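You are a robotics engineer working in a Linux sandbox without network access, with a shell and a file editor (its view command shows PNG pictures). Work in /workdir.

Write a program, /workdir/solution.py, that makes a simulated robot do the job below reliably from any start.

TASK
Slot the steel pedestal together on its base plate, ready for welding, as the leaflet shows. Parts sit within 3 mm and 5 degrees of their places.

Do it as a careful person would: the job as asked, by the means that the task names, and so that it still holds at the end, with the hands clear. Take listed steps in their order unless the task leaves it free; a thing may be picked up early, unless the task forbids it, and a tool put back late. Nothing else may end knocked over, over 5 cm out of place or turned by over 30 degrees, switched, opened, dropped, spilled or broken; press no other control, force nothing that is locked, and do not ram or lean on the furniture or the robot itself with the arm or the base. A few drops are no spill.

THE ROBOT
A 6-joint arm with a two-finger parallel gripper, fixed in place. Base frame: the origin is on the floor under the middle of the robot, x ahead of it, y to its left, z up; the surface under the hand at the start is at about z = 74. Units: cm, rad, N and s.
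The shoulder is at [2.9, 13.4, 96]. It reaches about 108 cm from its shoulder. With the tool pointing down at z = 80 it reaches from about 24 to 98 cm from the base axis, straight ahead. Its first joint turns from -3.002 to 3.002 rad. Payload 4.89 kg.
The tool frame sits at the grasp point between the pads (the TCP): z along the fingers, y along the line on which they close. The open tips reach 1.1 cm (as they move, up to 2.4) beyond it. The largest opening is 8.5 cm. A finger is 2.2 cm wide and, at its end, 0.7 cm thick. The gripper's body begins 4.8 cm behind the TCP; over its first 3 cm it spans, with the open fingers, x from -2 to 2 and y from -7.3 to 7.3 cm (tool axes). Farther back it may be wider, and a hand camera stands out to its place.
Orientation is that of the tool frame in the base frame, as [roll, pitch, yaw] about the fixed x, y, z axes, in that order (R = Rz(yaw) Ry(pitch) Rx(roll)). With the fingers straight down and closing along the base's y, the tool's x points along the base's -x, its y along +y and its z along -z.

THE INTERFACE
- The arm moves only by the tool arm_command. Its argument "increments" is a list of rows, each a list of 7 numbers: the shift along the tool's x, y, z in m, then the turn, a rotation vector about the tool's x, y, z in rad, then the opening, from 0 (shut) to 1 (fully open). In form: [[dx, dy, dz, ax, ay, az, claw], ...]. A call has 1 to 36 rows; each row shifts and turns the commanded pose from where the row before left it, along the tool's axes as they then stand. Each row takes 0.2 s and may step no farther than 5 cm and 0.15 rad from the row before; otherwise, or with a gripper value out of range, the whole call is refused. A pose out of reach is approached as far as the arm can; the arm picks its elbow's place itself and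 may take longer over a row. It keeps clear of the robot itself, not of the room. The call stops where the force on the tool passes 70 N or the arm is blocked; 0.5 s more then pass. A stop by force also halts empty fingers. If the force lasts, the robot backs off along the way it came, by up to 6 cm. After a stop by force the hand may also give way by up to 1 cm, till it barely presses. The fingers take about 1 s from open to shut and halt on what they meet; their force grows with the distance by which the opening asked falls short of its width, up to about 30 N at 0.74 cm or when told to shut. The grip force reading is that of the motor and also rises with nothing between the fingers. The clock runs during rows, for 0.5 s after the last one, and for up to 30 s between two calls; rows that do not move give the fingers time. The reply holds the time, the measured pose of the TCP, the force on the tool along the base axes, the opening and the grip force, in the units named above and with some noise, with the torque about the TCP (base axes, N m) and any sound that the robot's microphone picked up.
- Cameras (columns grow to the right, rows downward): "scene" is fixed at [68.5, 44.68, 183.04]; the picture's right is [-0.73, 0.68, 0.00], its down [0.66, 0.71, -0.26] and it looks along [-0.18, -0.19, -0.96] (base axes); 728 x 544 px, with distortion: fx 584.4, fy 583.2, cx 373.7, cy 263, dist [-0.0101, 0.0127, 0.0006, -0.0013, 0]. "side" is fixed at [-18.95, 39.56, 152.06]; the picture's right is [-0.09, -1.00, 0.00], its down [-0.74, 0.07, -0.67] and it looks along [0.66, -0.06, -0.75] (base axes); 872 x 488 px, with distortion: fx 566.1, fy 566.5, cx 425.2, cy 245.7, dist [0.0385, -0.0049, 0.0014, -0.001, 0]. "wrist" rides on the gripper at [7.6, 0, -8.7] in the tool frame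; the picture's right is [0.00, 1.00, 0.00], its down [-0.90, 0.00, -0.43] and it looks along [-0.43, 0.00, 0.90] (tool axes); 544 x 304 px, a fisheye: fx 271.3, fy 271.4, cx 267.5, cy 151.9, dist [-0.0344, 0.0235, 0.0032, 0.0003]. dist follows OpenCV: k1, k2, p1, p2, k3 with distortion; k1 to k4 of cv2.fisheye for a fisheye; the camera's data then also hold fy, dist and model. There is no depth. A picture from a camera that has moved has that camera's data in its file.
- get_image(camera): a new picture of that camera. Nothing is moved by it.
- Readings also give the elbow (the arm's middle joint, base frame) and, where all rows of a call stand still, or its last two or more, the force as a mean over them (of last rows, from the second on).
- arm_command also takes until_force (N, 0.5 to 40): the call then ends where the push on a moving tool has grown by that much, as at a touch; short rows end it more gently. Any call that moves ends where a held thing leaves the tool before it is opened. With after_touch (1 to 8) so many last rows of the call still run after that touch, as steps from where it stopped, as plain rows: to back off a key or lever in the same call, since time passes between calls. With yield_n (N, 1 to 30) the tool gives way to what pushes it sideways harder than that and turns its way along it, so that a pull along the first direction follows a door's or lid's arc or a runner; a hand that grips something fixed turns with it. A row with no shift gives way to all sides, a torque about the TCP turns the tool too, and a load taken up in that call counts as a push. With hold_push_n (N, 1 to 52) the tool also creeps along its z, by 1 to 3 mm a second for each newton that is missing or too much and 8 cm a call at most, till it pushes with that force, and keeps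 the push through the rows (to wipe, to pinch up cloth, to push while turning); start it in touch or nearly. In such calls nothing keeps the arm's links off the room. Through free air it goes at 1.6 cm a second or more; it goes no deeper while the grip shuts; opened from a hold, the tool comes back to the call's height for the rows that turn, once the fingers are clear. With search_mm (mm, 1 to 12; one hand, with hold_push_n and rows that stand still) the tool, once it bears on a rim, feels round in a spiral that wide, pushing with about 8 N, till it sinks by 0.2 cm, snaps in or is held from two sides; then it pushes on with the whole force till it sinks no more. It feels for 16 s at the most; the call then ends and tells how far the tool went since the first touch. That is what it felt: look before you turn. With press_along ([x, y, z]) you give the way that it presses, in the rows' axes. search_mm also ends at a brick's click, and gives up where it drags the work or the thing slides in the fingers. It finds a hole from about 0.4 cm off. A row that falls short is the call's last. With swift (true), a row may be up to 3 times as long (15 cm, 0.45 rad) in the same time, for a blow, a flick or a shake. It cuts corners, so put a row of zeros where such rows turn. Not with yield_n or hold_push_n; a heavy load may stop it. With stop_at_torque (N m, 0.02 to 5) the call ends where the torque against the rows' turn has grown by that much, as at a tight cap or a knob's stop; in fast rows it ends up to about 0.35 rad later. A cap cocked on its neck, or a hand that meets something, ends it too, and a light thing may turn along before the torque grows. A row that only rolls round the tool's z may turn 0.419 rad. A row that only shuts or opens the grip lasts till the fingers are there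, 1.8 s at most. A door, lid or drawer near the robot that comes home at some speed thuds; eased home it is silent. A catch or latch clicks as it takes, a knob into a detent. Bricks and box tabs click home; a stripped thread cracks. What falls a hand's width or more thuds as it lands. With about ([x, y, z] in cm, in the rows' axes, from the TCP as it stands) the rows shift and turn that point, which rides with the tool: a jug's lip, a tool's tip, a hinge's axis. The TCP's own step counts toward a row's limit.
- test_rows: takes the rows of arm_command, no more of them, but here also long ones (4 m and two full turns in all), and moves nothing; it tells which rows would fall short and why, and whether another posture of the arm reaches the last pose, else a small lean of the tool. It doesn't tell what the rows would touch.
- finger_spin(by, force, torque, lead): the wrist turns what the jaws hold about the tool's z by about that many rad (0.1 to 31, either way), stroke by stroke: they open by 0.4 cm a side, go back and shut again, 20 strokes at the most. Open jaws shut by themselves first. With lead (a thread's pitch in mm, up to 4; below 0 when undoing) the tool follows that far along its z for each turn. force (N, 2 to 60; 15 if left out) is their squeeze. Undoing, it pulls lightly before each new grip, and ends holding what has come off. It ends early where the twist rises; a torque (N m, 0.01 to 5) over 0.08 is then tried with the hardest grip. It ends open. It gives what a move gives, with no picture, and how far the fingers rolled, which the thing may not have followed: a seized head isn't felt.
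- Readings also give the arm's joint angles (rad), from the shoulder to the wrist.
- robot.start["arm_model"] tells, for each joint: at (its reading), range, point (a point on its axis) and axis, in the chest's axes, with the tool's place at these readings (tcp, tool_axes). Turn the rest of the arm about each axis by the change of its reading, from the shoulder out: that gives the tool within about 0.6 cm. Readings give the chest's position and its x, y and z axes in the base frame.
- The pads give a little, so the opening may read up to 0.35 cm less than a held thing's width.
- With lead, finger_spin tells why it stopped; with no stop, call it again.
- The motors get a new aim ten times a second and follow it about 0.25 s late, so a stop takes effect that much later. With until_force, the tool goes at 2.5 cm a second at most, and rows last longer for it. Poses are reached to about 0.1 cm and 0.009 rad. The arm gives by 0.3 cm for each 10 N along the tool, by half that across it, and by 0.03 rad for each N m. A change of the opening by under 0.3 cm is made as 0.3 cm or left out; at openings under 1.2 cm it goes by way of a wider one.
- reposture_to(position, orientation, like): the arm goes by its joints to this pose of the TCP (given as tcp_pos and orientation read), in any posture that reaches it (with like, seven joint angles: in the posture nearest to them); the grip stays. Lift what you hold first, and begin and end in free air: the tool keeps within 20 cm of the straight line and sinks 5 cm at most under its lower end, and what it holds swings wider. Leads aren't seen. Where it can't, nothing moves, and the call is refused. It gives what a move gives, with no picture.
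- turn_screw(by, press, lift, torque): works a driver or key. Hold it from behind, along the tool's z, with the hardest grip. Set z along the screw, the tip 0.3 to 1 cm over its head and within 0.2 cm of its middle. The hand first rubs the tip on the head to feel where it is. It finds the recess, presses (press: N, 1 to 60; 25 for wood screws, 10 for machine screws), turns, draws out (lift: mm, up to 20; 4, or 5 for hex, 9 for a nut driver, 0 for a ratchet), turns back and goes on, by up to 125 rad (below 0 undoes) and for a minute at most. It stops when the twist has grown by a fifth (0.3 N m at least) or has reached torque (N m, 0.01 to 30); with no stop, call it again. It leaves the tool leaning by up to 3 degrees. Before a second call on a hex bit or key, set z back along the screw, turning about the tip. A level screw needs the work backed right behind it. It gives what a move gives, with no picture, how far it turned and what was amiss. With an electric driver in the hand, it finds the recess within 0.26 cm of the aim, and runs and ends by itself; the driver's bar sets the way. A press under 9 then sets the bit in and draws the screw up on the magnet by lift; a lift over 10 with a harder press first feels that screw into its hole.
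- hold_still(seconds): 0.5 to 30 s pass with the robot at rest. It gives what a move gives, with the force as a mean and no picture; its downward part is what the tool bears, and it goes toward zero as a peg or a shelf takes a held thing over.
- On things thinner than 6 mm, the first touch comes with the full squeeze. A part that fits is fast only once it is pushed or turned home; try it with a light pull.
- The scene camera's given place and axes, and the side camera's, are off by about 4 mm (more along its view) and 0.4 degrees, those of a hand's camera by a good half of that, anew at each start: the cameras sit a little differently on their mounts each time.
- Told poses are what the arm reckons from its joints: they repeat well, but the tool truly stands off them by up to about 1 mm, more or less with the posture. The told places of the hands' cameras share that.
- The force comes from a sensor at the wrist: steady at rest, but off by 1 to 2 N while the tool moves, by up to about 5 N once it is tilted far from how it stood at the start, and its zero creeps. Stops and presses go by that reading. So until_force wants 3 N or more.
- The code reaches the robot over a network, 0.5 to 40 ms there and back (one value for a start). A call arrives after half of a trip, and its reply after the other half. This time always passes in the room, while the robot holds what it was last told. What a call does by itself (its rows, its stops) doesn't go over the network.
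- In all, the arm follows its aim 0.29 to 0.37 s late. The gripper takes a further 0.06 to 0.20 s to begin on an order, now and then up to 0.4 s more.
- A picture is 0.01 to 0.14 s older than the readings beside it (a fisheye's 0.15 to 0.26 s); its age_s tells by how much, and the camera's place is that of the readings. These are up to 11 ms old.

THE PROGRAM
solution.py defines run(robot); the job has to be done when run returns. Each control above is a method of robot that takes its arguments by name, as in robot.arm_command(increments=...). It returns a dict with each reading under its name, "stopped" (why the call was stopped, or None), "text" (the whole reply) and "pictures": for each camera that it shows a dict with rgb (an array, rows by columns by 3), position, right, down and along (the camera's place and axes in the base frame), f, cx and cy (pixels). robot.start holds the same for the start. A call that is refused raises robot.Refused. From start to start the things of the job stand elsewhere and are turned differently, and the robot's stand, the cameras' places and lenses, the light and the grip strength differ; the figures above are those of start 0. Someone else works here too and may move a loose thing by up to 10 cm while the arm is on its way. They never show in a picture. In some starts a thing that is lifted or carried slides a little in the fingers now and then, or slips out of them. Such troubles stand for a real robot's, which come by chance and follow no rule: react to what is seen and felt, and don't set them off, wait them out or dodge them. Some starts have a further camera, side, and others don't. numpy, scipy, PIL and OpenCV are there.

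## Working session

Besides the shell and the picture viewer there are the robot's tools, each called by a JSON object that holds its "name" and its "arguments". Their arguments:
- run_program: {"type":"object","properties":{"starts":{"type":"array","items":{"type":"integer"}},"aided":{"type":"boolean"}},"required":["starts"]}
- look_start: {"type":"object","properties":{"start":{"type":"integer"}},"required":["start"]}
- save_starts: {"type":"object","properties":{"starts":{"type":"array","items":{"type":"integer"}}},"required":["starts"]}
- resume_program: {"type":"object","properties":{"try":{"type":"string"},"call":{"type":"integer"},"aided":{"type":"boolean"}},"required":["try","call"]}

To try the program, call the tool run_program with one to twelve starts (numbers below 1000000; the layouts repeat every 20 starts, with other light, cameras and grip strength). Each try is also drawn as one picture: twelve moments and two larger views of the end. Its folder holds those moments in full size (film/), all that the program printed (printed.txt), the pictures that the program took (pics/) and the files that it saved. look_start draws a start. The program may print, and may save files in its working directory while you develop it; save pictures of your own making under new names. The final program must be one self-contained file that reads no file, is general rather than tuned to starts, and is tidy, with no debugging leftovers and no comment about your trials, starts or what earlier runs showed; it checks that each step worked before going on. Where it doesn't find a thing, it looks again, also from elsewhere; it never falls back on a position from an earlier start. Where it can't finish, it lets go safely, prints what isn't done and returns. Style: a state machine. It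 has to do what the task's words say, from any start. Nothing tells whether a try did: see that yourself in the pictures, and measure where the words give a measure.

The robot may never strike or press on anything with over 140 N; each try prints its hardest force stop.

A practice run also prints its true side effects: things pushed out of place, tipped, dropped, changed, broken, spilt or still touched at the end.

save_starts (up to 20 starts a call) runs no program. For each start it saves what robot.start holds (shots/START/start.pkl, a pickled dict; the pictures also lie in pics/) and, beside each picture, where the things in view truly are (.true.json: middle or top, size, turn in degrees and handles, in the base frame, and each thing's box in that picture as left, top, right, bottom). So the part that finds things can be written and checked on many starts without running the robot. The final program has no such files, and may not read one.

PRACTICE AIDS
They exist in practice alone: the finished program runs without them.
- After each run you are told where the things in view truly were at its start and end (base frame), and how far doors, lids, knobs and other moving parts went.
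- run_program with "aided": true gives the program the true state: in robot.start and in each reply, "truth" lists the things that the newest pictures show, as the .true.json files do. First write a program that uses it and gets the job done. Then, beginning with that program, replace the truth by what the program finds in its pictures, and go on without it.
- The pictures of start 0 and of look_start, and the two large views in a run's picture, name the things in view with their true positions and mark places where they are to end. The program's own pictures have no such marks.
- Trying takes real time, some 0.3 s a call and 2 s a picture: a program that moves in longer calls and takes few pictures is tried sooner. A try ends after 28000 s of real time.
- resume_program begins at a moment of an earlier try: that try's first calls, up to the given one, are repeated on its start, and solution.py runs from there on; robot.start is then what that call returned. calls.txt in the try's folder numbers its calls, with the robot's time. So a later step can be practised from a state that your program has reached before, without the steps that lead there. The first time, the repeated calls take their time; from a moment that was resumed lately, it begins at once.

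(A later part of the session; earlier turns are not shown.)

```bash
cd /workdir && cat src/p5_job.py
```

```text
# ---------------------------------------------------------------- the job

LOAD_FLOOR, TRAVEL, HIGH = 3.2, 15.5, 36.0


def looking_at(point, heading, distance, lean=0.0):
    """The hand's pose that has the point in the middle of the wrist picture."""
    hand = hand_at(*point, heading, lean)
    return hand @ pose_of(*(-WRIST_VIEW * distance - WRIST_CAMERA))


def heading_of(hand):
    return np.arctan2(-hand[0, 1], hand[1, 1])


class Job:
    """The state machine: each state does one step, checks it and gives the next state."""

    def __init__(self, robot):
        self.arm = Arm(robot)
        self.overview = [self.arm.picture(data) for data in robot.start["pictures"].values()]
        self.leaflet = None
        self.loose = [Part(kind, pose) for kind in ORDER for pose in kind.stores]
        self.empty = [Part(kind, pose) for kind in ORDER for pose in kind.seats]
        self.seated = []
        self.part = self.seat = self.hand = self.held = None
        self.tries = {}

    def run(self):
        state = self.survey
        while state:
            try:
                state = state()
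            except Trouble as trouble:
                print("trouble:", trouble)
                state = self.recover

    def count(self, what):
        """How often this has been tried before."""
        self.tries[what] = self.tries.get(what, -1) + 1
        return self.tries[what]

    # ---- getting about

    def obstacles(self):
        parts = [part.box for part in self.loose + self.seated if part is not self.part]
        return FIXTURE_BOXES + leaflet_boxes(self.leaflet) + parts

    def travel(self, goal, least=TRAVEL):
        """Goes up, across and down to a pose. A load is kept low and is led round the pedestal."""
        start, spheres, boxes = self.arm.aim, hand_spheres(self.arm.opening), self.obstacles()
        if self.held is not None:
            spheres, least = np.vstack([spheres, load_spheres(self.part.kind, self.held)]), 0
            boxes.append((np.eye(4), np.array([200, 200, LOAD_FLOOR])))

        def clear(poses):
            return clearance(poses, spheres, boxes) > 1.0 and all(map(self.arm.reaches, poses))

        def over(pose):
            heights = np.arange(max(pose[2, 3], least), HIGH, 0.5)
            return next((z for z in heights if clear([at_height(pose, z)])), max(pose[2, 3], HIGH))

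        def via(share, x, y):
            pose = poses_between(start, goal, np.inf, np.inf, count=10)[int(share * 9.99)]
            return shifted(pose, x - pose[0, 3], y - pose[1, 3])

        (x0, y0), (x1, y1) = start[:2, 3], goal[:2, 3]
        near = max(0.0, 1 - 11 / (np.hypot(x1 - x0, y1 - y0) + 1e-6))
        ways = [[], [via(near, x0 + near * (x1 - x0), y0 + near * (y1 - y0))]]
        for lane in (-13, 12):
            ways += [[via(0.3, x0, lane)], [via(1, x1, lane)], [via(0.3, x0, lane), via(1, x1, lane)]]
        first, last, routes = over(start), over(goal), []
        for level in np.arange(min(first, last), HIGH + 2, 2.0):
            for way in ways:
                route = [at_height(start, max(first, level)), *(at_height(pose, level) for pose in way)]
                routes.append(route + [at_height(route[-1], max(last, route[-1][2, 3])), at_height(goal, max(last, level))])

        def cost(route):
            points = np.array([pose[:3, 3] for pose in (start, *route, goal)])
            return norm(np.diff(points, axis=0), axis=1) @ (points[1:, 2] + points[:-1, 2]) ** 2

        routes.sort(key=cost)
        route = next((route for route in routes
                      if clear([pose for a, b in zip(route, route[1:]) for pose in poses_between(a, b, 1.5)])), None)
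        self.arm.move(*route or [at_height(pose, HIGH) for pose in (start, goal)], goal, step=3.0, still=2)

    def best_hand(self, hands, opening):
        """Of these pairs of a hand's pose and its cost, the reachable one that has the most room."""
        spheres, boxes = hand_spheres(opening), self.obstacles()
        leaflet = leaflet_boxes(self.leaflet)

        def merit(option):
            hand, cost = option
            room = min(1.0, clearance([hand], spheres, boxes), clearance([hand], spheres, leaflet) - 1.5)
            return room - cost

        options = [(hand, cost) for hand, cost in hands
                   if self.arm.reaches(hand) and self.arm.reaches(at_height(hand, TRAVEL))]
        if not options:
            raise Trouble("out of reach")
        best = max(options, key=merit)
        return best[0], merit(best)

    def plan_grasp(self):
        kind, (x, y, z) = self.part.kind, self.part.pose[:3, 3]
        if not kind.round:
            return self.part.pose @ hand_at(kind.grip[0], 0, kind.grip[1], 0)
        hands = [(hand_at(x, y, z, heading, lean) @ pose_of(z=-kind.grip[1] - lean), lean + 0.1 * abs(heading - QUARTER))
                 for heading in HEADINGS for lean in (0.0, 0.15, 0.3, 0.45)]
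        return self.best_hand(hands, kind.size[1] + 1.6)[0]

    def plan_seat(self):
        """Picks the seat for the held part, and how a round one is turned in it."""
        seats = [seat for seat in self.empty if seat.kind is self.part.kind]
        if not self.part.kind.round:
            return seats[0]
        start = heading_of(inv(self.held))
        plans = []
        for seat in seats:
            hands = [(seat.pose @ pose_of(yaw=heading - start) @ inv(self.held), 0.1 * abs(heading - QUARTER))
                     for heading in HEADINGS]
            plans.append((*self.best_hand(hands, self.part.kind.size[1] + 1.0), seat))
        hand, _, seat = max(plans, key=lambda plan: round(plan[1], 1))
        seat.pose = hand @ self.held
        return seat

    # ---- states

    def survey(self):
        """Finds the fixture and the leaflet; looks from further places while it doesn't."""
        arm, attempt = self.arm, self.count("survey")
        if attempt > 4:
            return self.finish
        arm.move(at_height(arm.aim, HIGH))
        if attempt:
            bearing = (0.7, 0.0, 1.4, -0.7)[attempt - 1]
            lookout = pose_of(yaw=bearing) @ hand_at(45, 0, BENCH_HEIGHT + HIGH + 5, 0)
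            arm.move(inv(arm.frame) @ lookout, still=2)
            self.overview += [arm.look(camera) for camera in ("wrist", *arm.fixed_cameras)]
        fixture, score = find_fixture([picture.posed(pose_of(z=-BENCH_HEIGHT) @ arm.frame @ picture.pose)
                                       for picture in self.overview])
        if score < 0.6:
            return self.survey
        self.rebase(inv(arm.frame) @ pose_of(z=BENCH_HEIGHT) @ fixture)
        arm.move(hand_at(0, -8, HIGH, QUARTER, 0.2), still=2)
        self.overview += [arm.look(camera) for camera in ("wrist", *arm.fixed_cameras)]
        self.leaflet, score = find_leaflet(self.overview)
        return self.calibrate if score > 0.15 else self.survey

    def rebase(self, change):
        self.arm.rebase(change)
        self.overview = [picture.posed(inv(change) @ picture.pose) for picture in self.overview]
        if self.leaflet is not None:
            self.leaflet = inv(change) @ self.leaflet

    def calibrate(self):
        """Measures the base plate and how the wrist camera sits, from several sides and a touch."""
        arm, middle = self.arm, (0, 0, BASE_TOP)
        arm.mount, arm.opening = np.eye(4), FULL_OPENING
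        pictures = []

        def take(heading, distance, aside=0.0):
            self.travel(shifted(looking_at(middle, heading, distance), x=aside), least=0)
            pictures.append(arm.look())

        def views(numbers, outline=BASE_OUTLINE):
            plate = placed(pose_of(*numbers[:4]), outline)
            return [(picture.posed(picture.pose @ pose_of(*numbers[4:])), plate) for picture in pictures]

        take(QUARTER, 28)
        spread = np.array([3, 3, 0.3, 0.1] + [1e-4] * 6)
        numbers, _ = fit_edges(lambda numbers: views(numbers, BASE_RIM), [*middle] + [0] * 7, spread,
                               lambda rgb: -100 * bench(rgb), (24, 12, 6))
        numbers, share = fit_edges(views, numbers, spread, steel, (5, 3, 2))
        if share < 0.5:
            return self.survey
        middle = (*numbers[:2], BASE_TOP)
        for view in ((0, 25), (0, 19), (QUARTER, 21, -13), (QUARTER, 21, 13), (HEADINGS[-1], 25), (HEADINGS[-1], 19), (QUARTER, 18)):
            take(*view)
        arm.find_bias()
        arm.grip(0)
        tips_down = hand_at(*middle[:2], BASE_TOP + FINGER_REACH, QUARTER)
        arm.move(shifted(tips_down, z=1.5))
        if not arm.feel(shifted(tips_down, z=-1.5), 4, step=0.1):
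            return self.survey
        numbers[2] = arm.pose[2, 3] - FINGER_REACH
        arm.move(shifted(arm.aim, z=3))
        spread = [3, 3, 1e-3, 0.1, 1, 1, 1, 0.02, 0.02, 0.02]
        numbers, share = fit_edges(views, numbers, spread, steel, (8, 5, 3, 2, 1.5))
        if share < 0.6:
            return self.survey
        arm.mount = pose_of(*numbers[4:])
        self.rebase(pose_of(*numbers[:4]) @ pose_of(z=-BASE_TOP))
        return self.choose

    def choose(self):
        """Takes the next part in the leaflet's order."""
        if not self.empty:
            return self.finish
        kind = self.empty[0].kind
        self.part = next((part for part in self.loose if part.kind is kind), None)
        if self.count((kind, len(self.empty))) > 8:
            return self.finish
        return self.approach if self.part else self.scan

    def scan(self):
        """Lists the loose rings: from above at first, and closer up when some are missing."""
        arm = self.arm
        arm.opening = FULL_OPENING
        self.loose = [part for part in self.loose if not part.kind.round]
        pictures = []
        for x in (5, 40):
            self.travel(hand_at(x, -3, HIGH - 4, QUARTER))
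            pictures += [arm.look(camera) for camera in ("wrist", *arm.fixed_cameras)]
        sightings = sorted((ring for picture in pictures for ring in self.rings_in(picture, (-50, 70), (-28, 40))), reverse=True)
        groups = []
        for score, x, y, yellow in sightings:
            group = next((group for group in groups if np.hypot(group[0] - x, group[1] - y) < 2.2), None)
            if group:
                group[2] = max(group[2], yellow)
            else:
                groups.append([x, y, yellow])
        self.loose += [Part(BOSS if yellow > 0.2 else BUSH, pose_of(x, y, ring_height(x, y))) for x, y, yellow in groups]
        return self.choose

    def rings_in(self, picture, xs, ys):
        """The ring faces in a picture that are neither seated parts nor print on the leaflet."""
        sheet = cv2.convexHull(picture.project(carried(self.leaflet, leaflet_border(0))).astype(np.float32))
        rings = []
        for ring in find_rings(picture, xs, ys):
            point = np.array([ring[1], ring[2], RING_TOP])
            sight = (point - picture.pose[:3, 3]) / norm(point - picture.pose[:3, 3])
            taken = any(norm(np.cross(part.pose[:3, 3] - point, sight)) < 1.8 for part in self.seated if part.kind.round)
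            printed = cv2.pointPolygonTest(sheet, tuple(picture.project(point)), False) > 0
            if ring[0] > 0.25 and not taken and not printed:
                rings.append(ring)
        return rings

    def approach(self):
        """Comes down over the part and measures it afresh, since it may have been moved."""
        arm, part = self.arm, self.part
        arm.opening = part.kind.size[1] + 1.6
        hand = self.plan_grasp()
        pictures = []
        for height in (TRAVEL, hand[2, 3] + 4.5):
            if pictures:
                arm.move(at_height(hand, height), still=2)
            else:
                self.travel(at_height(hand, height))
            pictures.append(arm.look())
            if not self.measure(pictures):
                return self.choose
            hand = self.plan_grasp()
        self.hand = hand
        return self.grasp

    def measure(self, pictures):
        part = self.part
        x, y, z = part.pose[:3, 3]
        if part.kind.round:
            near = self.rings_in(pictures[-1], (x - 4, x + 4), (y - 4, y + 4))
            ring = None
            if near:
                _, x, y, _ = min(near, key=lambda ring: np.hypot(ring[1] - x, ring[2] - y))
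                eye = pictures[-1].pose[:3, 3]
                x, y, z = eye + (np.array([x, y, RING_TOP]) - eye) * (eye[2] - z) / (eye[2] - RING_TOP)
                ring = measure_ring(pictures, x, y, z)
            if not ring:
                self.loose.remove(part)
                return False
            expected, part.kind, part.pose = part.kind, ring.kind, ring.pose
            return ring.kind is expected
        if part.kind is TOP_PLATE:
            part.pose, share = measure_part(pictures, part, (1, 1, 0.001, 0.1, 0, 0), blue, (5, 3, 2, 1.5))
            return share > 0.5
        pose, share = measure_part(pictures, part, (0.3, 0.3, 0.01, 0.01, 0, 0), grey, (5, 3, 2, 1.5))
        if share > 0.5 and part.kind is not LUG:
            part.pose = shifted(part.pose, *(pose - part.pose)[:3, 3])
        return True

    def grasp(self):
        arm, part = self.arm, self.part
        above = shifted(self.hand, z=4.0)
        arm.move(above, still=1)
        arm.settle(above)
        if arm.feel(self.hand, 8, step=1.0):
            raise Trouble("the fingers met something")
        arm.grip(0)
        if abs(arm.width - part.kind.size[1]) > 0.2:
            raise Trouble("the grip missed")
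        self.held = inv(arm.pose) @ part.pose
        self.held[1, 3] = 0
        if not part.kind.round:
            self.held[:3, :3] = hand_at(0, 0, 0, 0)[:3, :3].T
        self.check_hold()
        arm.move(shifted(arm.aim, z=2), step=0.5)
        return self.carry

    def check_hold(self):
        arm, part = self.arm, self.part
        picture = arm.look()
        part.pose = arm.pose @ self.held
        if part.kind.round:
            pose, share = measure_part([picture], part, (0.3, 0.3, 0.3, 0, 0, 0), red, (5, 3, 2, 1.5))
        elif part.kind is TOP_PLATE:
            pose, share = measure_part([picture], part, (0.3, 0.3, 0.3, 0.03, 0.03, 0.01), blue, (5, 3, 2, 1.5))
        else:
            pose, share = measure_part([picture], part, (0.3, 0.3, 0.01, 0, 0, 0), grey, (5, 3, 2, 1.5), True)

    def carry(self):
        arm = self.arm
        self.seat = self.plan_seat()
        hand = self.seat.pose @ inv(self.held)
        self.travel(shifted(hand, z=self.part.kind.entry + 3.2))
        self.check_hold()
        return self.insert

    def insert(self):
        arm, kind = self.arm, self.part.kind
        hand = self.seat.pose @ inv(self.held)
        along, across = self.seat.pose[:3, 0], self.seat.pose[:3, 1]
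        if kind is RIB:
            home = self.lower(shifted(hand, *0.6 * along), kind.entry, 2.9, across) and self.lower(hand, 2.5, 0, along, 0.4)
        elif kind is END_PLATE:
            outward = np.sign(hand[0, 3]) * 0.4
            home = self.lower(shifted(hand, x=outward), kind.entry, 1.5) and self.lower(hand, 0.9, 0, None, 0.6)
        else:
            home = self.lower(hand, kind.entry, 0)
        self.check_hold()
        if not home and self.count(self.seat) < 2:
            arm.move(at_height(arm.aim, hand[2, 3] + kind.entry + 2.5), step=0.5, still=1)
            return self.carry
        return self.release

    def lower(self, hand, rim, depth, way=None, gap=0.8):
        """Lowers the part past a rim to a depth, both counted from its seat; feels for the opening."""
        arm = self.arm
        hover = shifted(hand, z=rim + gap)
        arm.move(hover, step=1.0, still=1)
        arm.settle(hover)
        for reach in (2, 4, None):
            arm.feel(at_height(arm.aim, hand[2, 3] + (depth or -0.4)), 6)
            if arm.pose[2, 3] < hand[2, 3] + depth + 0.4:
                return True
            if not reach or norm((arm.pose - hand)[:2, 3]) > 0.6:
                return False
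            if way is None:
                arm.search(reach)
            else:
                arm.sweep(way, reach / 5)

    def release(self):
        arm, kind = self.arm, self.part.kind
        arm.grip(kind.size[1] + 1.0)
        arm.move(shifted(arm.aim, z=2), step=1.0)
        self.loose.remove(self.part)
        self.empty.remove(self.seat)
        self.seated.append(self.seat)
        self.held = None
        return self.inspect

    def inspect(self):
        arm = self.arm
        arm.move(at_height(arm.aim, TRAVEL), still=2)
        arm.look()
        return self.choose

    def recover(self):
        arm = self.arm
        if self.count("recover") > 6:
            return self.finish
        lost = self.held is not None
        self.held = None
        arm.grip(min(FULL_OPENING, max(arm.width, self.part.kind.size[1]) + 1.6))
        arm.move(at_height(arm.aim, TRAVEL + 6), still=2)
        for camera in ("wrist", *arm.fixed_cameras):
            arm.look(camera)
        if self.part.kind.round:
            return self.scan
        if lost:
            self.loose.remove(self.part)
            self.empty.remove(next(seat for seat in self.empty if seat.kind is self.part.kind))
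        return self.choose

    def finish(self):
        self.arm.opening = max(self.arm.opening, self.arm.width + 1)
        self.arm.move(at_height(self.arm.aim, max(self.arm.aim[2, 3], 22)))
        for seat in self.empty:
            print("not done:", seat.kind.name)
        return None


def run(robot):
    Job(robot).run()
```

```bash
cd /workdir && cat src/dev.py src/drop_data.py src/extra_states; cat lg.py; cat q2.py; cat sum.py; ls runs
```

```text
# ======== development hooks (not part of the program)
import time as _time, io as _io
_buf = _io.StringIO(); _print = print
def print(*a): _print(*a, file=_buf)
_J = {}
def _r(a, n=2): return np.round(np.array(a, float), n).tolist()
def _ypr(P): return _r(np.degrees(Rotation.from_matrix(P[:3, :3]).as_euler("xyz"))[::-1], 1)
def _wrap(name, show):
    f = globals()[name]
    def g(*a, **k):
        r = f(*a, **k); print("    ", name, show(r, a)); return r
    globals()[name] = g
_wrap("fit_edges", lambda r, a: (_r(r[0], 3), round(float(r[1]), 2)))
_wrap("find_fixture", lambda r, a: (_r(r[0][:3, 3]), _ypr(r[0]), round(float(r[1]), 2)))
_wrap("find_leaflet", lambda r, a: (_r(r[0][:3, 3]), _ypr(r[0]), round(float(r[1]), 2)))
class _Spy:
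    def __init__(s, r): s._r = r; s.n = 0; s.log = []
    def __getattr__(s, k):
        v = getattr(s._r, k)
        if k in ("start", "Refused") or not callable(v): return v
        def f(**kw):
            o = v(**kw); s.n += 1; J = _J.get("job")
            if k == "get_image" and J:
                A = J.arm; p = J.part
                s.log.append(dict(n=s.n, cam=kw["camera"], frame=A.frame.copy(), mount=A.mount.copy(), tcp=A.pose, held=None if J.held is None else J.held.copy(), state=_J.get("state"),
                                  kind=p and p.kind.name, part=p and p.pose.copy(), truth=o.get("truth"), width=A.width, leaflet=J.leaflet))
                T = o.get("truth"); msg = ""
                if T and p:
                    T = T["things"] if isinstance(T, dict) else T
                    exp = (A.pose @ J.held if J.held is not None else p.pose) @ pose_of(z=-p.kind.size[2] / 2 + (0.25 if p.kind is WEB else 0))
                    c = [(carried(inv(A.frame), t["centre"]), t) for t in T if p.kind.name in t["name"]]
                    if c:
                        q, t = min(c, key=lambda c: norm(c[0] - exp[:3, 3]))
                        msg = f"TRUE-exp {_r(q - exp[:3, 3])} at {_r(q)} yaw {t['yaw']} tilt {t['tilt']}"
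                print(f"   [{s.n}] pic {kw['camera']} tcp {_r(A.pose[:3, 3])} {msg}")
            elif J and (o.get("stopped") or "until_force" in kw or "search_mm" in kw):
                P = inv(J.arm.frame) @ pose_of(*(o["tcp_pos"] + J.arm.bias), *o["orientation"][::-1])
                print(f"   [{s.n}] t={o['clock']} {[x for x in kw if x != 'increments']} at {_r(P[:3, 3])} F {o['contact_force']} M {o['moment']} w {o['width']} | {str(o['stopped']).split(';')[0].replace('stopped in row','r').replace('the force on the tool changed by as much as was asked','F')}")
            return o
        return f
def _state(name):
    f = getattr(Job, name)
    def g(self):
        _J["state"] = name
        print(f"== {name} {self.part.kind.name if self.part else ''} call {self.arm.robot.n} t={self.arm.reading.get('clock')} w={self.arm.width}")
        return f(self)
    setattr(Job, name, g)
for _n in _STATES: 
    if hasattr(Job, _n): _state(_n)
_sweep = Arm.sweep
def _sw(s, way, reach):
    p = s.pose; n = s.robot.n; _sweep(s, way, reach); print("   SWEEP", _r(way), reach, "moved", _r((s.pose - p)[:3, 3]), "calls", s.robot.n - n, "F", s.reading["contact_force"])
Arm.sweep = _sw
_fb = Arm.find_bias
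def _b(s): _fb(s); print("   BIAS", _r(s.bias, 3))
Arm.find_bias = _b
def run(robot):
    import pickle, traceback
    spy = _Spy(robot); job = _J["job"] = Job(spy); t = _time.time()
    try: job.run()
    except Exception: print("CRASH", traceback.format_exc())
    print("END real", round(_time.time() - t), "s; calls", spy.n, "left", [s.kind.name for s in job.empty])
    pickle.dump(spy.log, open("log.pkl", "wb"))
    open("full.txt", "w").write(_buf.getvalue())
    _print("\n".join(l for l in _buf.getvalue().split("\n") if l.startswith(("trouble", "END", "not done", "CRASH", "Trace", "  File", "NOTE")) or "Error" in l)[-1500:])

# ---- drop survey (development only)
_rng = np.random.default_rng()
_MODE = None
def _truth(job): 
    return [(t["name"], carried(inv(job.arm.frame), t["centre"]), t) for t in job.arm.reading.get("truth") or []]
def _drop_carry(self):
    arm = self.arm; kind = self.part.kind
    if kind not in _DROP(self):
        return _carry0(self)
    _J["state"] = "carry"
    self.seat = self.plan_seat(); hand = self.seat.pose @ inv(self.held)
    move = arm.move; box = {}
    def mv(*goals, step=4.0, still=0):
        rows = arm.rows_to(goals, step); k = int(_rng.integers(1, max(2, len(rows) - 1)))
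        rows = rows[:k + 4][:36]; k = min(k, len(rows) - 1); w = min(1, (kind.size[1] + 0.5) / 8.5)
        arm.reading = arm.robot.arm_command(increments=[[*map(float, r), 0.0 if i < k - 1 else w] for i, r in enumerate(rows)])
        arm.aim = arm.pose; print("   DROP at row", k, "now", _r(arm.pose[:3, 3]))
    arm.move = mv; self.travel(shifted(hand, z=kind.entry + 3.2)); del arm.move
    self.held = None; arm.opening = FULL_OPENING; stop = arm.pose[:3, 3]
    _J["state"] = "wide"; arm.move(at_height(arm.aim, 24))
    seen = []
    for x in (-13, 13):
        self.travel(hand_at(np.clip((stop[0] + self.part.pose[0, 3]) / 2 + x, -40, 50), -6, 27, QUARTER)); arm.look(); seen += _truth(self)
    arm.look("scene"); seen += _truth(self)
    known = [carried(p.pose, (0, 0, -p.kind.size[2] / 2)) for p in self.loose + self.seated if p is not self.part] + _J.setdefault("lost", [])
    new = [(c, t) for n, c, t in seen if kind.name in n and min([norm(c - q) for q in known] + [9]) > 1.8]
    if new:
        c, t = min(new, key=lambda e: norm((e[0] - stop)[:2])); _J["lost"].append(c)
        print("NOTE", kind.name, _r(c, 1), t["yaw"], t["tilt"], "stop", _r(stop, 0))
        _J["state"] = "close"; _J["target"] = (c, t)
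        for heading, aside in ((QUARTER, 0), (QUARTER - 0.9, 0), (QUARTER + 0.9, 0)):
            try: self.travel(looking_at(c, heading, 25)); arm.look(); arm.robot.log[-1]["target"] = (c, t)
            except Trouble as e: print("trouble", e)
    else: print("NOTE", kind.name, "unseen", _r(stop, 0))
    self.loose.remove(self.part); self.empty.remove(self.seat)
    return self.choose
_carry0 = Job.carry; Job.carry = _drop_carry
def _DROP(job):
    global _MODE
    if _MODE is None:
        _MODE = _MODES[int(_rng.integers(len(_MODES)))]; print("NOTE mode", [k.name for k in _MODE[0]])
        job.empty = [s for s in job.empty if ORDER.index(s.kind) <= ORDER.index(_MODE[1])]
        try: print(str({k: v for k, v in job.arm.robot.test_rows(increments=[[0, 0, -0.05, 0, 0, 0, 0.0], [0.9, 0, 0, 0, 0, 0, 0.0]]).items() if k != "pictures"})[:900])
        except Exception as e: print(e)
    return _MODE[0]
_MODES = [((WEB, TOP_PLATE, BOSS), BOSS), ((RIB, END_PLATE), END_PLATE), ((BUSH, LUG, BOSS), BOSS)]
_MODES = [((WEB,), WEB), ((RIB, END_PLATE, TOP_PLATE), TOP_PLATE), ((RIB, END_PLATE, TOP_PLATE), TOP_PLATE), ((BUSH, LUG, BOSS), BOSS), ((BUSH, LUG, BOSS), BOSS)]
import pickle,json,glob,sys,os
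exec(''.join(open(f).read() for f in sorted(glob.glob('/workdir/src/p[1-9]_*.py'))))
np.set_printoptions(precision=3,suppress=True,linewidth=170)
def rawpic(path):
    d=json.load(open(path[:-4]+'.json')); d['rgb']=cv2.imread(path)[:,:,::-1]; return Picture(d)
def runlog(name):
    d=f'/workdir/runs/{name}'; L=pickle.load(open(d+'/log.pkl','rb'))
    files=sorted(f for f in glob.glob(d+'/pics/*.png') if not os.path.basename(f).startswith('000'))
    assert len(files)==len(L),(len(files),len(L))
    for e,f in zip(L,files): e['file']=f
    return L
def pic(e):
    p=rawpic(e['file']); return p.posed(inv(e['frame'])@p.pose@(e['mount'] if e['cam']=='wrist' else np.eye(4)))
def dots(p,P,col=(255,0,0),im=None,r=1,s=1,g=.75):
    if im is None: im=cv2.resize((255*(p.rgb/255)**g).astype('u1'),None,fx=s,fy=s,interpolation=cv2.INTER_CUBIC)
    for q in p.project(P):
        cv2.circle(im,tuple(int((x+.5)*s) for x in np.clip(q,-1e4,1e4)),r,col,-1)
    return im
def sheet(ims,cols,out,scale=1):
    ims=[cv2.resize(i,None,fx=scale,fy=scale,interpolation=cv2.INTER_AREA if scale<1 else cv2.INTER_CUBIC) for i in ims]
    H=max(i.shape[0] for i in ims);W=max(i.shape[1] for i in ims)
    ims=[np.pad(i,((0,H-i.shape[0]),(0,W-i.shape[1]),(0,0))) for i in ims]
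    while len(ims)%cols: ims.append(ims[0]*0)
    cv2.imwrite(out,np.vstack([np.hstack(ims[i:i+cols]) for i in range(0,len(ims),cols)])[:,:,::-1])
def label(im,t): cv2.putText(im,str(t),(3,14),0,.5,(255,255,0),1); return im
def ypr(P): return np.degrees(Rotation.from_matrix(P[:3,:3]).as_euler('xyz'))[::-1]
exec(open('lg.py').read())
import itertools
def cases():
    out=[]
    for s in range(100,112):
        L=runlog(f'011_start{s}')
        for i,e in enumerate(L):
            if e['state']=='wide' and e['cam']=='scene':
                close=list(itertools.takewhile(lambda x:x['state']=='close',L[i+1:]))
                if close and 'target' in close[0]: out.append(dict(s=s,kind=e['kind'],wide=L[i-2:i],scene=e,close=close,c=close[0]['target'][0],t=close[0]['target'][1]))
    return out
if __name__=='__main__':
    C=cases(); print(len(C))
    for name,sel in (('a',lambda c:'bush' not in c['kind'] and 'boss' not in c['kind']),('b',lambda c:'bush' in c['kind'] or 'boss' in c['kind'])):
        ims=[]
        for i,c in enumerate(C):
            if not sel(c): continue
            p=pic(c['close'][0]); im=(255*(p.rgb/255)**.8).astype('u1')
            im=im[62:242,158:378] if name=='a' else cv2.resize(im[112:192,218:318],None,fx=2,fy=2,interpolation=cv2.INTER_CUBIC)
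            ims.append(label(im.copy(),f"{i} {c['kind'].split()[-1]} t{c['t']['tilt']}"))
        sheet(ims,7 if name=='a' else 8,f'v/{name}.png',1)
import sys,re
for name in sys.argv[1:]:
    print('#####',name)
    st=None
    for l in open(f'runs/{name}/full.txt'):
        l=l.rstrip()
        m=re.match(r'== (\w+) (.*?) ?call (\d+)',l)
        if m: st,kind=m[1],m[2]; continue
        m=re.search(r'\[(\d+)\] pic wrist tcp (\[.*?\]) TRUE-exp (\[.*?\]) at (\[.*?\]) yaw (\S+) tilt (\S+)',l)
        if m and st in('grasp','carry','inspect'):
            print(f'{st[:5]} {m[3] if st!="inspect" else m[4]} t{m[6]}',end=' | ' if st!='inspect' else f' {kind} [{m[1]}]\n')
        if l.startswith('trouble'): print('\n',l[:100])
002_start7
003_start7
004_start7
005_start7
006_start7
007_start7
008_start7
009_start0
009_start1
010_start10
010_start11
010_start12
010_start13
010_start14
010_start2
010_start3
010_start4
010_start5
010_start6
010_start8
010_start9
011_start100
011_start101
011_start102
011_start103
011_start104
011_start105
011_start106
011_start107
011_start108
011_start109
011_start110
011_start111cat: src/extra_states: No such file or directory
```

View /workdir/start0/pics/000_scene.png

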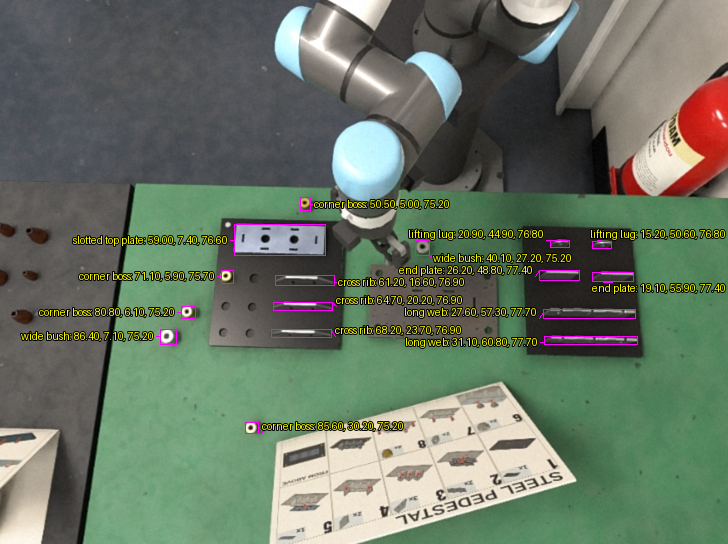

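```bash
cd /workdir && python3 q2.py && ls v | head -50 && ls runs/011_start100 runs/011_start100/pics | head -30; nproc; free -g
```

```text
68
a.png
b.png
scene0.png
scene1.png
scene2.png
scene3.png
scene4.png
side0.png
side1.png
side2.png
side3.png
side4.png
runs/011_start100:
calls.txt
film
film.png
full.txt
log.pkl
pics
printed.txt
solution.py

runs/011_start100/pics:
000_scene.json
000_scene.png
000_side.json
000_side.png
000_wrist.json
000_wrist.png
004_wrist.json
004_wrist.png
005_scene.json
005_scene.png
006_side.json
006_side.png
009_wrist.json
009_wrist.png
011_wrist.json
011_wrist.png
014_wrist.json
014_wrist.png
016_wrist.json
2
               total        used        free      shared  buff/cache   available
Mem:               3           0           3           0           0           3
Swap:              0           0           0
```

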